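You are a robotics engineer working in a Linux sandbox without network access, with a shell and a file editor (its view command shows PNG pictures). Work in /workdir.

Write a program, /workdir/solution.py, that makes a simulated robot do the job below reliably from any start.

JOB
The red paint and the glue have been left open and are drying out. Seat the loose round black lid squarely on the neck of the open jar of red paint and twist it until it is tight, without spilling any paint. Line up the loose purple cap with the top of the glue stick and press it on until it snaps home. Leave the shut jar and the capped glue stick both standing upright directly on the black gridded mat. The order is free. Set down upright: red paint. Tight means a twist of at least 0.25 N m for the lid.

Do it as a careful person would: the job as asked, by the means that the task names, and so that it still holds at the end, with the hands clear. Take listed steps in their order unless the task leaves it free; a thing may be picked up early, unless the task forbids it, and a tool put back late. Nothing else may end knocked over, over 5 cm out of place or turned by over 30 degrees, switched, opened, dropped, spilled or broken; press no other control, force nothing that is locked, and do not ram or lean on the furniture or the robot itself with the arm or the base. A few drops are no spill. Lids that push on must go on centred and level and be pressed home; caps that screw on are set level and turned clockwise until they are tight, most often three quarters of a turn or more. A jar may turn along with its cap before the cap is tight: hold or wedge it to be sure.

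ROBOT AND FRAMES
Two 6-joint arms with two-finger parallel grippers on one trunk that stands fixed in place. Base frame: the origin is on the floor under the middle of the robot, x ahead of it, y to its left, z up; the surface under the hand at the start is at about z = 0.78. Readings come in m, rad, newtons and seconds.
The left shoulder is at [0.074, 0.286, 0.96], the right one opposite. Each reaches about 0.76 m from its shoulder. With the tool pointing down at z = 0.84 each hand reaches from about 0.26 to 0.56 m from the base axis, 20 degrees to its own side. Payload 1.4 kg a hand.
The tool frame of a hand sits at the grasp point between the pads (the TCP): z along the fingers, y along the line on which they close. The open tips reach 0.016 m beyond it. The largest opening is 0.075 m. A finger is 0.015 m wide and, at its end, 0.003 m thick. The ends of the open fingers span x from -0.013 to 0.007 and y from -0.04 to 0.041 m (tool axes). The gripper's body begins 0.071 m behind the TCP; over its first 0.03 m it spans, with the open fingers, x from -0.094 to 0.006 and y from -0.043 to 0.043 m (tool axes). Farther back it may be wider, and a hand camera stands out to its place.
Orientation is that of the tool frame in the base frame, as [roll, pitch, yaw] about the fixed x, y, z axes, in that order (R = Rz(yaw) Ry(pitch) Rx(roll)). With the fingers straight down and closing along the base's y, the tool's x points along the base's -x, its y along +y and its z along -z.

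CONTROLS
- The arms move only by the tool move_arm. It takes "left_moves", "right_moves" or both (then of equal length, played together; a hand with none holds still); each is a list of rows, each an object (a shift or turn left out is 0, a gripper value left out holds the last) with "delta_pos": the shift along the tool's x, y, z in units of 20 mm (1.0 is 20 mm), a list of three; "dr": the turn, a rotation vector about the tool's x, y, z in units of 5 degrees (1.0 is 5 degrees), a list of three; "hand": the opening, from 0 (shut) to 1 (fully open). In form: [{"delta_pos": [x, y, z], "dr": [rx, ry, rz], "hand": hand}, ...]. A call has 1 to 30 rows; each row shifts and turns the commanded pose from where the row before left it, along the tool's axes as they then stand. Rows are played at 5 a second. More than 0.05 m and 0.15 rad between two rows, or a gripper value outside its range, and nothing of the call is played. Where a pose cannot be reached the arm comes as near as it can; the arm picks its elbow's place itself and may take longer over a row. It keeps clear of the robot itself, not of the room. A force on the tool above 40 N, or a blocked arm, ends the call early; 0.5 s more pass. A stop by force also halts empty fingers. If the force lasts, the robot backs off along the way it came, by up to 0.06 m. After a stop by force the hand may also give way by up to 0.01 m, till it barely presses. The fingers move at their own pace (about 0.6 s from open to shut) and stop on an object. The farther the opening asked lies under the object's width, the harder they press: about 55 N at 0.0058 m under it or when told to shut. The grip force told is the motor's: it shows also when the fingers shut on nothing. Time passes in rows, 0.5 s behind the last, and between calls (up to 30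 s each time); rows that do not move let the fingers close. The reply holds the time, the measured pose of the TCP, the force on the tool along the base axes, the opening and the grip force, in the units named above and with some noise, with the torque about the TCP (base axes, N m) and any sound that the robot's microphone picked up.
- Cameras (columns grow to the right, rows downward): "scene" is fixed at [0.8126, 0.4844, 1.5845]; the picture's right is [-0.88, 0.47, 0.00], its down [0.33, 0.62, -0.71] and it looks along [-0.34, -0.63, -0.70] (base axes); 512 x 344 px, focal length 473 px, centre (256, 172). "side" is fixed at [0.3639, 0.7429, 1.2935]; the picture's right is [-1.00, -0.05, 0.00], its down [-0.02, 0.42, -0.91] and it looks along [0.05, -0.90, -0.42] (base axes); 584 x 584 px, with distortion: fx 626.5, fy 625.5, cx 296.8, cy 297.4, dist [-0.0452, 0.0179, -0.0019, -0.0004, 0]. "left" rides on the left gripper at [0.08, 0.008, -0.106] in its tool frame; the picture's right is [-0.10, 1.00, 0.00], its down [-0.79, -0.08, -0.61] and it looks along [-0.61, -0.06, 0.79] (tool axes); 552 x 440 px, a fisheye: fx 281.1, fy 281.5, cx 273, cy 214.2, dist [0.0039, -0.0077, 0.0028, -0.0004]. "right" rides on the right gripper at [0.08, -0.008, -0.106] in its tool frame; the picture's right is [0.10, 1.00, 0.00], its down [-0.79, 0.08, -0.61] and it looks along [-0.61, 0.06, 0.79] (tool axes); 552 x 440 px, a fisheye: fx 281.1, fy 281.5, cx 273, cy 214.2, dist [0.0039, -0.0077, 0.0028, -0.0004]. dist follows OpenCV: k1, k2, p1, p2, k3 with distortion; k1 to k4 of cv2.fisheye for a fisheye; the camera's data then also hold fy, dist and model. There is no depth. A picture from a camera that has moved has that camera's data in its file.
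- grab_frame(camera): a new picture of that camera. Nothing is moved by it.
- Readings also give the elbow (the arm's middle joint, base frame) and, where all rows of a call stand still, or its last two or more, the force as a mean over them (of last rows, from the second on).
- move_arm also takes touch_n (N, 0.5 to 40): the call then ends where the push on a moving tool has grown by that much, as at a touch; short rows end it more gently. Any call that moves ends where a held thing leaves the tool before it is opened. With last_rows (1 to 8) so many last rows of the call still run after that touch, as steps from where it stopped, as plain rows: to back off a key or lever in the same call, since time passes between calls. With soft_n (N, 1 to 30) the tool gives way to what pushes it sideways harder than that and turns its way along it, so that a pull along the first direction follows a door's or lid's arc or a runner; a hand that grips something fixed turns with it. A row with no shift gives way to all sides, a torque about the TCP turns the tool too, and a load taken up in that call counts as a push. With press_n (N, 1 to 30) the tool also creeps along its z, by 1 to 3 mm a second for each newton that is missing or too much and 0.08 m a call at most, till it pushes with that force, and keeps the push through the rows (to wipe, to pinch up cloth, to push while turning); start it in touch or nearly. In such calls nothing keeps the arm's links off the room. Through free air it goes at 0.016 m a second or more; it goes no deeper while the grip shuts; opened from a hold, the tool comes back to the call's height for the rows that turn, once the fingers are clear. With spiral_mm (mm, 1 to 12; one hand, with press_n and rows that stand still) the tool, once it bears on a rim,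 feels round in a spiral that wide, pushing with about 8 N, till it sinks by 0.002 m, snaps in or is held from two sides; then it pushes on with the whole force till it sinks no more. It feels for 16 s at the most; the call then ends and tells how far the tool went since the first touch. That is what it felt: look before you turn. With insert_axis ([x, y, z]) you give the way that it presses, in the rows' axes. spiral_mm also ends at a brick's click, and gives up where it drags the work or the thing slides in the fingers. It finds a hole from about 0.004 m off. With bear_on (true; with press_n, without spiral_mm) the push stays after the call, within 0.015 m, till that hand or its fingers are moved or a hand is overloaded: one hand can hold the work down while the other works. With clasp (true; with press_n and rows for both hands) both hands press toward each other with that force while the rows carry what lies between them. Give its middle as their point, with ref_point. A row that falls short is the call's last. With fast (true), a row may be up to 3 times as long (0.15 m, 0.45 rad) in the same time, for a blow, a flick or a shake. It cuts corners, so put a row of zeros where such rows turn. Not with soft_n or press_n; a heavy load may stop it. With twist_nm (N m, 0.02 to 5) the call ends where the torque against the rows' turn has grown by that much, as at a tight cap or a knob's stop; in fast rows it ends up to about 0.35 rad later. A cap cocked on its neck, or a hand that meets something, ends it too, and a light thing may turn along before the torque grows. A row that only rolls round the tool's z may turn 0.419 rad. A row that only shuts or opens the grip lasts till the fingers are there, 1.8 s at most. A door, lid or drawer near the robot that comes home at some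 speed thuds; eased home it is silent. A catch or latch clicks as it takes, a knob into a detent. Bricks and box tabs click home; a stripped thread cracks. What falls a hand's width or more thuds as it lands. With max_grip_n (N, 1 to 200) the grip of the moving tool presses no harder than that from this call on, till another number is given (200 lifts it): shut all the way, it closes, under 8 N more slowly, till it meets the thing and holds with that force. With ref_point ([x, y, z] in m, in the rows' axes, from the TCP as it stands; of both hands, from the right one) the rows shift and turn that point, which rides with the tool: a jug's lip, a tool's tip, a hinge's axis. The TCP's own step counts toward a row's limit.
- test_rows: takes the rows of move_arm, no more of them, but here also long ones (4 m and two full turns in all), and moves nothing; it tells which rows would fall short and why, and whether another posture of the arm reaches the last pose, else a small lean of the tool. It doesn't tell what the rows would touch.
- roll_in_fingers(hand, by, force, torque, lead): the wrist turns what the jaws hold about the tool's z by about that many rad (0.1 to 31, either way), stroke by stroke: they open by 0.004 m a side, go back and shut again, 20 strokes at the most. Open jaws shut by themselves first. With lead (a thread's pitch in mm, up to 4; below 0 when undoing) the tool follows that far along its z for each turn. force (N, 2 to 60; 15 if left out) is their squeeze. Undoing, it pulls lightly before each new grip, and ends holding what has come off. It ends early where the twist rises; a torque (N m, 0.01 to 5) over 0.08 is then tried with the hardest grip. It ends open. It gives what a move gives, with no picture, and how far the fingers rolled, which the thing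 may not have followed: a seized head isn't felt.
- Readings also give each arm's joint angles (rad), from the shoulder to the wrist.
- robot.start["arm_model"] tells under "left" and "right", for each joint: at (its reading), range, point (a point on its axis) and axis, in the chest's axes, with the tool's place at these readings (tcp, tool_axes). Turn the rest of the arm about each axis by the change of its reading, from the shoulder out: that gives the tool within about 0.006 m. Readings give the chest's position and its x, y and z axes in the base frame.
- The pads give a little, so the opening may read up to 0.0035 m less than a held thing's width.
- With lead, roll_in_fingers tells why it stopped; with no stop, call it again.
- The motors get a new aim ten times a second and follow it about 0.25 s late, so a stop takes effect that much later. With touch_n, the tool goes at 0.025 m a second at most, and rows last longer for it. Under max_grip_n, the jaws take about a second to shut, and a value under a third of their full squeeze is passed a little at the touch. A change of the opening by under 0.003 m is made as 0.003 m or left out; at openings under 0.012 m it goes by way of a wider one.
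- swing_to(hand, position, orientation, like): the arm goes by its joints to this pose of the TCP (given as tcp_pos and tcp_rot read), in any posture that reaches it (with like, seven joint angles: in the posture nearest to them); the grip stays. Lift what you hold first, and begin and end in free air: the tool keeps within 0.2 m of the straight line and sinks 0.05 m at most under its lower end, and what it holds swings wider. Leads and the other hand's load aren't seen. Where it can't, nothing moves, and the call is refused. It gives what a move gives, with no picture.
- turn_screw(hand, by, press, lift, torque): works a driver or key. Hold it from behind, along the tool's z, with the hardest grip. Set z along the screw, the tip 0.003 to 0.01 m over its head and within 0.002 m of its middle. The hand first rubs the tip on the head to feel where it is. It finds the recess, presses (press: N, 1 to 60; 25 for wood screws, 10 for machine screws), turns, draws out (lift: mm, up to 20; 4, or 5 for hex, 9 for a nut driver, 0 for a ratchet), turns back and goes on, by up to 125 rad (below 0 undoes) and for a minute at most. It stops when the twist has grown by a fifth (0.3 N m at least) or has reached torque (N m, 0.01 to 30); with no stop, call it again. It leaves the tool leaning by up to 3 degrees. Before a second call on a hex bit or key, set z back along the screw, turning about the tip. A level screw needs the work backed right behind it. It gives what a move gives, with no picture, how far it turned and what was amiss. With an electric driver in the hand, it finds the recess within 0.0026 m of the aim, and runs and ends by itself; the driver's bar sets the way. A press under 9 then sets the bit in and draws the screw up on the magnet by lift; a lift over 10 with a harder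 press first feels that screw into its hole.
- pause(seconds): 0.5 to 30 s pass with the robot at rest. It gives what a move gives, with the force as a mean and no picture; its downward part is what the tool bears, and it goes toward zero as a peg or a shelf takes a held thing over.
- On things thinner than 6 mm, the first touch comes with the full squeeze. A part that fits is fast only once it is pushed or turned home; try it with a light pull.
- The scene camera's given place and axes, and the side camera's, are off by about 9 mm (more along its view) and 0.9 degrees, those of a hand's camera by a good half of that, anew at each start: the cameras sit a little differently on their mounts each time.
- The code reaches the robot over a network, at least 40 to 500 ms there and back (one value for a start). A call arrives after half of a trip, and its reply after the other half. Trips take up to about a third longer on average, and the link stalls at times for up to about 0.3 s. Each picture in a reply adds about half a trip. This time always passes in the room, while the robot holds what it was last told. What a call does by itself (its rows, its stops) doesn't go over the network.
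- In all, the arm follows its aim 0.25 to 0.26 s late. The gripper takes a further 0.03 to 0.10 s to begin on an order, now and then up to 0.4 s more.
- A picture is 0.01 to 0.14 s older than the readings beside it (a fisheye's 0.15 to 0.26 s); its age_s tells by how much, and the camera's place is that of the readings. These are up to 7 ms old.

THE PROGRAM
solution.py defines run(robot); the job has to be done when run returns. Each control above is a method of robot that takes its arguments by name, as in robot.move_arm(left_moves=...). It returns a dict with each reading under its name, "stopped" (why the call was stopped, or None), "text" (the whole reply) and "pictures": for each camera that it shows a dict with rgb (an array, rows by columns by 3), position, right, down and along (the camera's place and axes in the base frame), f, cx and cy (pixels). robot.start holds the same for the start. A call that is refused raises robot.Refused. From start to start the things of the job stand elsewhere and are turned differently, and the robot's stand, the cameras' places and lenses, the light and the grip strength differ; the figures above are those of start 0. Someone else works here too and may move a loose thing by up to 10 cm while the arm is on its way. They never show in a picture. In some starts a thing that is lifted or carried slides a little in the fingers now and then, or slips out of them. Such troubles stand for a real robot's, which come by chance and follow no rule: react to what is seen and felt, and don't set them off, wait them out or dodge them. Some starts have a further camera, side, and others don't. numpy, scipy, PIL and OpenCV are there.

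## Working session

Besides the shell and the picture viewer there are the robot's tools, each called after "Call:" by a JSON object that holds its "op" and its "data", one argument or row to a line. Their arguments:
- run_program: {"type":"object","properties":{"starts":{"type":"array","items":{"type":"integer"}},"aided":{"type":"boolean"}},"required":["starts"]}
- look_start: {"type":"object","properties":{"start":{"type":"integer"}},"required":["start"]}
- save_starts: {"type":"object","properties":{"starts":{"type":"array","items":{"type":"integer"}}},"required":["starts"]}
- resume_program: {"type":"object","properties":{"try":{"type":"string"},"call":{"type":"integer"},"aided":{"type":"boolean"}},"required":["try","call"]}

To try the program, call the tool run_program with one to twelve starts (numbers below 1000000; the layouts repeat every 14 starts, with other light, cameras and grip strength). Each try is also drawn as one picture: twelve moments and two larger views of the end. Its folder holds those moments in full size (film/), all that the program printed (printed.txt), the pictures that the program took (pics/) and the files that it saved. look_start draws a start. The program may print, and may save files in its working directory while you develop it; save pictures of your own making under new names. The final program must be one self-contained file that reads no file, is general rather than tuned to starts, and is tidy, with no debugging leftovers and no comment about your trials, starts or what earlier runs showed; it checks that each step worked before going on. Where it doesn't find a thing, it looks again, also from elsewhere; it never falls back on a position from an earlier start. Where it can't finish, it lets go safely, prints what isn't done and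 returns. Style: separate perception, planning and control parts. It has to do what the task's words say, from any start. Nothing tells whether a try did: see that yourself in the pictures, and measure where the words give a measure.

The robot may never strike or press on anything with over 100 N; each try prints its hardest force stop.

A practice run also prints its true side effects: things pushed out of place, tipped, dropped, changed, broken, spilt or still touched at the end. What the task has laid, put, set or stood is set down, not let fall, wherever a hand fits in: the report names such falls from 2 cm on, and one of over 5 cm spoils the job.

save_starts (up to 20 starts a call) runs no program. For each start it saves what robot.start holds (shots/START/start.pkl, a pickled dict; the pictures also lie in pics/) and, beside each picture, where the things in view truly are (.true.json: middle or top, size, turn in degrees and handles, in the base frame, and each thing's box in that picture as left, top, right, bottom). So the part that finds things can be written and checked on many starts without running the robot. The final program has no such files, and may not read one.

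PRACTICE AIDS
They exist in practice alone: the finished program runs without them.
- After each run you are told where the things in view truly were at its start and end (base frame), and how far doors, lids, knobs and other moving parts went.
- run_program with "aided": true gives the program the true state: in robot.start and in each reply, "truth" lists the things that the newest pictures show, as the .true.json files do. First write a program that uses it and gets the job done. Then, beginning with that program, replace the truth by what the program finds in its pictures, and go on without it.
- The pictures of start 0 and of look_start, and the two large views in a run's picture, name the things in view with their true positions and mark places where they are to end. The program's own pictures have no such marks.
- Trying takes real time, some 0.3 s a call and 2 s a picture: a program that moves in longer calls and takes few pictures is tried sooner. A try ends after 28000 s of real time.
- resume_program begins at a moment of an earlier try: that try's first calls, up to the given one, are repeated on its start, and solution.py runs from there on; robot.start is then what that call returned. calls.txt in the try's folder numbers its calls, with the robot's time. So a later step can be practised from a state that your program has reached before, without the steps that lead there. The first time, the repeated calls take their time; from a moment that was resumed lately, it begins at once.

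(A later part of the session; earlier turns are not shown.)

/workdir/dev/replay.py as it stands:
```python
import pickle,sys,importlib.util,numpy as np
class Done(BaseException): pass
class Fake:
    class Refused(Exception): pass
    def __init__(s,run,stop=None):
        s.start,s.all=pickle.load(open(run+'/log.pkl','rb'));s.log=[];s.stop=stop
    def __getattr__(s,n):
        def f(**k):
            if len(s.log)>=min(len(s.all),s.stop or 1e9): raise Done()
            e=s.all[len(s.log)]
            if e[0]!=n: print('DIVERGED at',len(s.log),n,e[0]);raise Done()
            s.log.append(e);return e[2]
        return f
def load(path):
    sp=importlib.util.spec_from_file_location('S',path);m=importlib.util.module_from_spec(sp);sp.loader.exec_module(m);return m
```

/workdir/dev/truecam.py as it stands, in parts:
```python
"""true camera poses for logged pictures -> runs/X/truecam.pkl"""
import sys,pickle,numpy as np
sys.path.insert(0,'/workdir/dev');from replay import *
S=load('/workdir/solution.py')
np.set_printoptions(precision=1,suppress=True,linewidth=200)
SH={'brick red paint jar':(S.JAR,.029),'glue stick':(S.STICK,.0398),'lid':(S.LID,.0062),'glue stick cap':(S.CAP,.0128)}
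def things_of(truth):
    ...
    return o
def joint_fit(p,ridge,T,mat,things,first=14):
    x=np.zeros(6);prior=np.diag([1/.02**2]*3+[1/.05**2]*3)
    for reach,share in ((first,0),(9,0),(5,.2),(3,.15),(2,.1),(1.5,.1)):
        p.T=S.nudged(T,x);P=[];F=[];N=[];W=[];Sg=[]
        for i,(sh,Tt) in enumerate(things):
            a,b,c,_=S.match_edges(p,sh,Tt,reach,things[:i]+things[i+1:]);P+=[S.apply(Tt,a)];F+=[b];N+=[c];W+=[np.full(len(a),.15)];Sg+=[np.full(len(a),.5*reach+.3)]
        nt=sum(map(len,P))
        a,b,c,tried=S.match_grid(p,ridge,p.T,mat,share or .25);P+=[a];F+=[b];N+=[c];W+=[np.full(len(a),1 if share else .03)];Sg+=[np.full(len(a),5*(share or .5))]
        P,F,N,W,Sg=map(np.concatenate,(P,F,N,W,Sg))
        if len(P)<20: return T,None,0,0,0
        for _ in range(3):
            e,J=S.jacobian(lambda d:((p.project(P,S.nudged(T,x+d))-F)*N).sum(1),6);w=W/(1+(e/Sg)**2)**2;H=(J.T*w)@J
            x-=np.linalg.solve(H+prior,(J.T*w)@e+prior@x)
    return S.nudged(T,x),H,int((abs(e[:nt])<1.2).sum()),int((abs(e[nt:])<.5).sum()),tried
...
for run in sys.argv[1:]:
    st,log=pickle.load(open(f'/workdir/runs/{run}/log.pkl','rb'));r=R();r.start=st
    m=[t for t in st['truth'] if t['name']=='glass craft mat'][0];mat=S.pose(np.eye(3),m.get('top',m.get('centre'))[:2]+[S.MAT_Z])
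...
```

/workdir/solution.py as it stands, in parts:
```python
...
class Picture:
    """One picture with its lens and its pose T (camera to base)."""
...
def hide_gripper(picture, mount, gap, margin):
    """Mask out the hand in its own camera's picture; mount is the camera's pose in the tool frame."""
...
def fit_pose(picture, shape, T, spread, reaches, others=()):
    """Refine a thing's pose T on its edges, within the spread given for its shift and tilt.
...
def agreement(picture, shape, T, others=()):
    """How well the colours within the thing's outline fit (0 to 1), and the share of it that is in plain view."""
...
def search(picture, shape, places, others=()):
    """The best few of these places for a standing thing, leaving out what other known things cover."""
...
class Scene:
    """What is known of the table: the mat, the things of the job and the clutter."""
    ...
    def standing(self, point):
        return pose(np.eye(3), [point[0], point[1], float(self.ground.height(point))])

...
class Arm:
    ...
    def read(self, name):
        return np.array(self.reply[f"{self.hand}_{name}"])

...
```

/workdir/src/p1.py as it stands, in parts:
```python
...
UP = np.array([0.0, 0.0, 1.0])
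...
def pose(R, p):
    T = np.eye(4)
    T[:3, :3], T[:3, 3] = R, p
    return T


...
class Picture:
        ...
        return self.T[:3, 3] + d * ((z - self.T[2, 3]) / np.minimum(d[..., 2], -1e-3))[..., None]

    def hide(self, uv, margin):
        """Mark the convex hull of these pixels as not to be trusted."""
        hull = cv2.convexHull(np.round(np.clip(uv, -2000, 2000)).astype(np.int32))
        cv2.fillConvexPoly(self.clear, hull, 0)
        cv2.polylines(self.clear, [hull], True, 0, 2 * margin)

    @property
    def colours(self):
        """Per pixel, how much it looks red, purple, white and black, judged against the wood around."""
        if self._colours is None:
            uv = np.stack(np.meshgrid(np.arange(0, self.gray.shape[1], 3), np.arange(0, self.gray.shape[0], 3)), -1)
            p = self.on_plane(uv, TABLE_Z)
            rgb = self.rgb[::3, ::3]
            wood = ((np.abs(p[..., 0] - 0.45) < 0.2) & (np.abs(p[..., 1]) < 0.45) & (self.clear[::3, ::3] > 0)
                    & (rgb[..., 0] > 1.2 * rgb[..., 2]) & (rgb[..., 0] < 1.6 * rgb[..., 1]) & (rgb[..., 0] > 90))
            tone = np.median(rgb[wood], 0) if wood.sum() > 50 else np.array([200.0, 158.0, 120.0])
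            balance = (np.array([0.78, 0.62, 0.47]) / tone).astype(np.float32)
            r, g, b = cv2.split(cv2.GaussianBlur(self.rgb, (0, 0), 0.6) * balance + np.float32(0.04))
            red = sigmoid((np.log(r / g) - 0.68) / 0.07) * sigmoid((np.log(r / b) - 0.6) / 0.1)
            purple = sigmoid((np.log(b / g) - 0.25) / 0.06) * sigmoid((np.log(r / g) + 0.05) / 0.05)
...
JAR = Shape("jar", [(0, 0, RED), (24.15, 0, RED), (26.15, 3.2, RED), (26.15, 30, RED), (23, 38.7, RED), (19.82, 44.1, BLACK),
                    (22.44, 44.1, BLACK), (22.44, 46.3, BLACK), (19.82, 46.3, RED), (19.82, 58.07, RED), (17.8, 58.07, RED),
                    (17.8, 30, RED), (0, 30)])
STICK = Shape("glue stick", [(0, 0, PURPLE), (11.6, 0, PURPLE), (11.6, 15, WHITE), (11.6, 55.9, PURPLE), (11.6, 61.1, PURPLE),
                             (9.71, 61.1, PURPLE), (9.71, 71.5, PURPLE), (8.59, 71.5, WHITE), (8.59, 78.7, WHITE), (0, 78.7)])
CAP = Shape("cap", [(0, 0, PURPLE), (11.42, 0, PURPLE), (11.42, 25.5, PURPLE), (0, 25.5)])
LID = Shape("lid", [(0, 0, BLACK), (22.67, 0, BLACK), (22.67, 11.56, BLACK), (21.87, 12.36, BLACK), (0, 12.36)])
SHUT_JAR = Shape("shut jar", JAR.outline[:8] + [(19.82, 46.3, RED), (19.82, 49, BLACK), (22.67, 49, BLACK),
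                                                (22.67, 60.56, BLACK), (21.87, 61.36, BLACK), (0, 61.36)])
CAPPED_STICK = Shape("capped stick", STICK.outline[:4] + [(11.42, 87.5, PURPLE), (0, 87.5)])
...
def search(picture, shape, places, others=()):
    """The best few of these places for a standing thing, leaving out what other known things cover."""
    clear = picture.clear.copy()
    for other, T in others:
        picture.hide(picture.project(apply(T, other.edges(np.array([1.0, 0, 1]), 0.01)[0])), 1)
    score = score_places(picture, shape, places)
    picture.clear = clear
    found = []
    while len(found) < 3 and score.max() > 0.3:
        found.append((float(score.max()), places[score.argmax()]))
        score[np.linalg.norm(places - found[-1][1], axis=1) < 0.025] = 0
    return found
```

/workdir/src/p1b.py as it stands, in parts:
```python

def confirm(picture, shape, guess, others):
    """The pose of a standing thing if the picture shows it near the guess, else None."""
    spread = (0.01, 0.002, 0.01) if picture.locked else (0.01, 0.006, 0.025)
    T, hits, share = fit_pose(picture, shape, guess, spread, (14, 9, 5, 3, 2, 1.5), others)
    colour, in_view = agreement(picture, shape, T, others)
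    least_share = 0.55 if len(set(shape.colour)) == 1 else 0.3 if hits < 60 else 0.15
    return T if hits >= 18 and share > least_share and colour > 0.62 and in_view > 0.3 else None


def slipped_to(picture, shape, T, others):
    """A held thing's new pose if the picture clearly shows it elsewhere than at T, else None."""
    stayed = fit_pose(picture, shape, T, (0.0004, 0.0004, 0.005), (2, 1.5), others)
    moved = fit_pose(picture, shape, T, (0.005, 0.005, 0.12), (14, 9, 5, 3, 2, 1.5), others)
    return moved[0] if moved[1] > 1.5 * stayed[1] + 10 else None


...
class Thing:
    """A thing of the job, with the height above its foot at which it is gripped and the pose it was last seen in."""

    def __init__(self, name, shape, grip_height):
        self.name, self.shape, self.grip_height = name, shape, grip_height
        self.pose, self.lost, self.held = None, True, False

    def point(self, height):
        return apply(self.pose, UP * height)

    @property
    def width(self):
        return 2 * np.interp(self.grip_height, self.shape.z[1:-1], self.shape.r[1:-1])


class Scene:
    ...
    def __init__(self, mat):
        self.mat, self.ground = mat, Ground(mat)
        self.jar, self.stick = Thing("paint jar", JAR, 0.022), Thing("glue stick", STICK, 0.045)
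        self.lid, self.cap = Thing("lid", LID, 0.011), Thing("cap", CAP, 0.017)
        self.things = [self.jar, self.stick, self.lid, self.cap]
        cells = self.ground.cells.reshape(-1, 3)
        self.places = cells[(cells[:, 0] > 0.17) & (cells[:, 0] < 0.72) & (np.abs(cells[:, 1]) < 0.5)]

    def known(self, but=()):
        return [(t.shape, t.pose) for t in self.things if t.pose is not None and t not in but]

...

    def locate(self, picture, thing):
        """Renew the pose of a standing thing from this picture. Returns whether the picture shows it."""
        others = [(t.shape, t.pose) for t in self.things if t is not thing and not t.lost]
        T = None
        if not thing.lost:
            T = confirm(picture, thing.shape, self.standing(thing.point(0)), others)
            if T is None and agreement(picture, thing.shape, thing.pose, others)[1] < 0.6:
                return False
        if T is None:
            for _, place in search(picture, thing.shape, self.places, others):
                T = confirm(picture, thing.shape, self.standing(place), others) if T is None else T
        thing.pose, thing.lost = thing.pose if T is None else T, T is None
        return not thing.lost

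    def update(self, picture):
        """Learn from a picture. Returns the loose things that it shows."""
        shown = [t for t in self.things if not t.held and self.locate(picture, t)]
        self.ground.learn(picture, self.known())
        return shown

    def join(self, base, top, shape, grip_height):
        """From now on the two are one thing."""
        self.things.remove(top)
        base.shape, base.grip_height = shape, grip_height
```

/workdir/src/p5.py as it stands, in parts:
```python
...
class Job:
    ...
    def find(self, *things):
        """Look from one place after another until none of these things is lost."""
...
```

```bash
cd /workdir && cat > dev/t_conf.py <<'E'
"""stats of fit/colour at true places and at false search candidates"""
import sys;sys.path.insert(0,'/workdir/dev')
import pickle,numpy as np,glob,time
from replay import *
S=load('/workdir/solution.py')
src=open('dev/truecam.py').read();exec(src[src.index('SH='):src.index('def joint_fit')])
rows=[]
for run in sys.argv[2:]:
    f=f'runs/{run}/log.pkl';st,log=pickle.load(open(f,'rb'));out,mounts,am,mat=pickle.load(open(f.replace('log','truecam'),'rb'));sc=S.Scene(mat)
    for o in out:
        if o['H'] is None or o['ht']<40: continue
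        rep=log[o['i']-1][2];p=S.Picture(rep['pictures'][o['hand']]);p.T=o['T'];S.hide_gripper(p,mounts[o['hand']],o['gap'],3);th=things_of(rep['truth'])
        allp=np.array([t['centre'][:2] for t in rep['truth'] if t['name'] in SH])
        def rec(kind,sh,T0,oth):
            c0,v0=S.agreement(p,sh,T0,oth);T,h,s=S.fit_pose(p,sh,T0,(.01,.002,.01),(14,9,5,3,2,1.5),oth);c,v=S.agreement(p,sh,T,oth)
            rows.append((kind,sh.name,run[9:],o['i'],h,s,c,v,c0,v0,np.linalg.norm(T[:3,3]-T0[:3,3])*1e3,np.linalg.norm(T[:3,3]-p.T[:3,3])))
        for i,(sh,T) in enumerate(th):
            rec('true',sh,T,th[:i]+th[i+1:])
            for d in((.04,.02),(-.02,-.05)):
                q=T[:3,3]+[*d,0]
                if np.linalg.norm(allp-q[:2],axis=1).min()>.04: rec('gone',sh,sc.standing(q),th)
        if o['gap']>.07 or o['i']%3==0:
          for sh in (S.JAR,S.STICK,S.CAP,S.LID):
            same=[T for s,T in th if s.name.split()[-1]==sh.name.split()[-1]]
            oth=[(s,T) for s,T in th if s.name.split()[-1]==sh.name.split()[-1]]
            for sco,pl in S.search(p,sh,sc.places,oth):
                if all(np.linalg.norm(T[:2,3]-pl[:2])>.025 for T in same): rec('false',sh,sc.standing(pl),oth)
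pickle.dump(rows,open(sys.argv[1],'wb'))
E
(python3 dev/t_conf.py /tmp/c1.pkl 019_start4 019_start7 019_start10 &  python3 dev/t_conf.py /tmp/c2.pkl 019_start11 019_start12 019_start13; wait); python3 - <<'E'
import pickle,numpy as np
np.set_printoptions(precision=2,suppress=True,linewidth=200)
R=pickle.load(open('/tmp/c1.pkl','rb'))+pickle.load(open('/tmp/c2.pkl','rb'))
for n in sorted({r[1] for r in R}):
    A=np.array([r[4:] for r in R if r[1]==n and r[0]=='true' and r[9]>.5])
    print(n,len(A),'true hits',np.percentile(A[:,0],[0,3,10,50]),'share',np.percentile(A[:,1],[0,3,10,50]),'col',np.percentile(A[:,2],[0,3,10,50]),'shift',np.percentile(A[:,6],[50,90,100]))
    A=np.array([r[4:] for r in R if r[1]==n and r[0]=='gone' and r[9]>.5]);print('   gone col0',np.percentile(A[:,4],[50,80,95,100]))
    F=sorted([r for r in R if r[1]==n and r[0]=='false' and r[4]>=15 and r[6]>.55 and r[7]>.3],key=lambda r:-r[5])
    print('   false',len(F),[(r[2],r[3],r[4],int(r[5]*100),int(r[6]*100),int(r[7]*100)) for r in F[:9]])
E
```

```text
cap 31 true hits [17.  20.6 22.  54. ] share [0.53 0.65 0.7  0.89] col [0.43 0.52 0.56 0.9 ] shift [0.76 1.52 2.06]
   gone col0 [0.   0.   0.01 0.02]
   false 19 [('4', 126, 15, 78, 92, 50), ('13', 27, 25, 47, 94, 82), ('11', 27, 23, 41, 96, 95), ('13', 60, 18, 40, 97, 100), ('10', 175, 15, 39, 93, 100), ('12', 57, 22, 39, 97, 100), ('13', 60, 17, 37, 97, 100), ('12', 57, 20, 37, 94, 100), ('11', 57, 21, 37, 98, 100)]
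capped stick 86 true hits [ 0.  26.2 40.5 67. ] share [0.   0.5  0.6  0.73] col [0.01 0.74 0.78 0.9 ] shift [1.09 2.98 6.78]
   gone col0 [0.2  0.25 0.43 0.6 ]
   false 0 []
glue stick 66 true hits [21.  23.  38.  90.5] share [0.31 0.45 0.47 0.77] col [0.34 0.49 0.57 0.82] shift [0.56 1.1  2.56]
   gone col0 [0.07 0.22 0.46 0.61]
   false 4 [('13', 195, 17, 48, 59, 30), ('7', 3, 16, 21, 61, 96), ('10', 66, 17, 13, 70, 92), ('10', 66, 16, 12, 70, 87)]
jar 99 true hits [ 31.    48.94  60.8  110.  ] share [0.35 0.4  0.44 0.68] col [0.5  0.64 0.67 0.79] shift [1.16 3.38 6.11]
   gone col0 [0.15 0.31 0.59 0.65]
   false 1 [('13', 192, 120, 45, 60, 100)]
lid 77 true hits [36.   39.28 44.   53.  ] share [0.74 0.83 0.95 1.  ] col [0.76 0.82 0.9  0.95] shift [1.11 3.18 4.41]
   gone col0 [0.01 0.07 0.19 0.37]
   false 167 [('10', 87, 94, 94, 97, 92), ('13', 84, 67, 62, 98, 94), ('11', 84, 60, 59, 98, 93), ('13', 183, 27, 46, 81, 100), ('13', 153, 26, 46, 91, 100), ('13', 84, 23, 46, 64, 100), ('11', 84, 17, 45, 97, 36), ('11', 150, 31, 45, 62, 100), ('12', 57, 25, 45, 67, 100)]
shut jar 70 true hits [ 76.   80.   88.  117.5] share [0.23 0.3  0.39 0.63] col [0.65 0.73 0.77 0.88] shift [0.53 1.53 3.48]
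   gone col0 [0.07 0.3  0.51 0.64]
   false 0 []
```

```bash
cd /workdir && python3 - <<'E'
s=open('src/p1b.py').read()
a=s.index('def confirm');b=s.index('def slipped_to')
s=s[:a]+'''def confirm(picture, shape, guess, others, expected):
    """The pose of a standing thing if the picture shows it near the guess, else None.

    Where the thing is expected, less evidence will do than for a new find."""
    spread = (0.01, 0.002, 0.01) if picture.locked else (0.01, 0.004, 0.015)
    T, hits, share = fit_pose(picture, shape, guess, spread, (14, 9, 5, 3, 2, 1.5), others)
    colour, in_view = agreement(picture, shape, T, others)
    plain = len(set(shape.colour)) == 1
    if expected:
        shown = hits >= 15 and share > (0.5 if plain else 0.3 if hits < 60 else 0.15) and colour > 0.4 and in_view > 0.3
    else:
        shown = hits >= (20 if plain else 30) and share > (0.62 if plain else 0.4) and colour > 0.5 and in_view > 0.55
    return T if shown else None


'''+s[b:]
a=s.index('    def locate');b=s.index('    def update')
s=s[:a]+'''    def locate(self, picture, thing):
        """Renew the pose of a standing thing from this picture. Returns whether the picture shows it."""
        others = [(t.shape, t.pose) for t in self.things if t is not thing and not t.lost]
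        T = None if thing.lost else confirm(picture, thing.shape, self.standing(thing.point(0)), others, True)
        if T is None and not thing.lost:
            colour, in_view = agreement(picture, thing.shape, thing.pose, others)
            if in_view < 0.6:
                return False
            thing.lost = colour < 0.35
        for place in search(picture, thing.shape, self.places, others) if T is None else ():
            T = confirm(picture, thing.shape, self.standing(place), others, False)
            if T is not None:
                break
        if T is not None:
            thing.pose, thing.lost = T, False
        return T is not None

'''+s[b:]
a=s.index('    def join')
s=s[:a]+'''    def join(self, picture, base, top, shape):
        """If the picture shows the top sitting on the base, the two are one thing of this shape from now on."""
        others = self.known([base, top])
        T = confirm(picture, shape, self.standing(base.point(0)), others, True)
        if T is None or agreement(picture, top.shape, T @ pose(np.eye(3), UP * (shape.height - top.shape.height)), others)[0] < 0.4:
            return False
        self.things.remove(top)
        base.shape, base.pose, base.lost = shape, T, False
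        return True
'''
s=s.replace('''    """A thing of the job, with the height above its foot at which it is gripped and the pose it was last seen in."""

    def __init__(self, name, shape, grip_height):
        self.name, self.shape, self.grip_height = name, shape, grip_height
''','''    """A thing of the job and the pose it was last seen in."""

    GRIP_HEIGHTS = {JAR: 0.022, SHUT_JAR: 0.0575, STICK: 0.045, CAPPED_STICK: 0.048, LID: 0.011, CAP: 0.017}

    def __init__(self, name, shape):
        self.name, self.shape = name, shape
''').replace('''    @property
    def width(self):''','''    @property
    def grip_height(self):
        return self.GRIP_HEIGHTS[self.shape]

    @property
    def width(self):''').replace('JAR, 0.022), Thing("glue stick", STICK, 0.045)','JAR), Thing("glue stick", STICK)').replace('LID, 0.011), Thing("cap", CAP, 0.017)','LID), Thing("cap", CAP)')
open('src/p1b.py','w').write(s)
s=open('src/p1.py').read()
s=s.replace('''        found.append((float(score.max()), places[score.argmax()]))
        score[np.linalg.norm(places - found[-1][1], axis=1) < 0.025] = 0''','''        found.append(places[score.argmax()])
        score[np.linalg.norm(places - found[-1], axis=1) < 0.025] = 0''')
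open('src/p1.py','w').write(s)
E
cat dev/t_plan.py
```

```text
import sys,time,json,glob;sys.path.insert(0,'/workdir/dev')
from replay import *
S=load('/workdir/solution.py');np.set_printoptions(precision=2,suppress=True,linewidth=220)
S._R[0]=type('R',(),{'log':[]})
def setup(s):
    st=pickle.load(open(f'/workdir/shots/{s}/start.pkl','rb'));th={}
    for f in glob.glob(f'/workdir/shots/{s}/pics/*.true.json'):
        for t in json.load(open(f))['things']: th[t['name']]=t
    m=th['glass craft mat'];mat=S.pose(np.eye(3),np.r_[m.get('centre',m.get('top'))[:2],S.MAT_Z])
    J=S.Job(type('R',(),{'start':st}),mat);sc=J.scene;g=sc.ground
    for t in sc.things: t.pose=sc.standing(np.array(th[S._TN[t.name]]['centre']));t.lost=False
    c=np.zeros(g.bare.shape,np.uint8);rel=g.cells-mat[:3,3]
    c[(rel[...,0]>-.04)&(g.inset(g.cells)>0)]=1
    for f in np.linspace(-1,1,20): c[np.linalg.norm(rel[...,:2]-[-.11+f*.045,-.098+f*.055],axis=-1)<.012]=1
    g.free=S.cv2.distanceTransform(1-c,2,5)*g.CELL
    return J
if __name__=='__main__':
  for s in eval(sys.argv[1]):
    J=setup(s);sc=J.scene;P=J.planner;print('start',s,sc.mat[:2,3],[t.pose[:2,3] for t in sc.things])
    P.transfer(sc.cap,[(0,sc.stick.point(.062))],sc.stick);sc.join(sc.stick,sc.cap,S.CAPPED_STICK,.048)
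    p=P.transfer(sc.stick,P.free_places(sc.stick,True,sc.stick.point(0)));sc.stick.pose=sc.standing(p.foot)
    P.transfer(sc.lid,[(0,sc.jar.point(.052))],sc.jar,S.RUN_DOWN_SWEEP);sc.join(sc.jar,sc.lid,S.SHUT_JAR,.0575)
    t=time.time();r=P.two_hands(sc.jar,sc.jar.point(0));print('  two',S._short(r),'%.1f'%(time.time()-t))
    P.transfer(sc.jar,P.free_places(sc.jar,True,sc.jar.point(0)))
```

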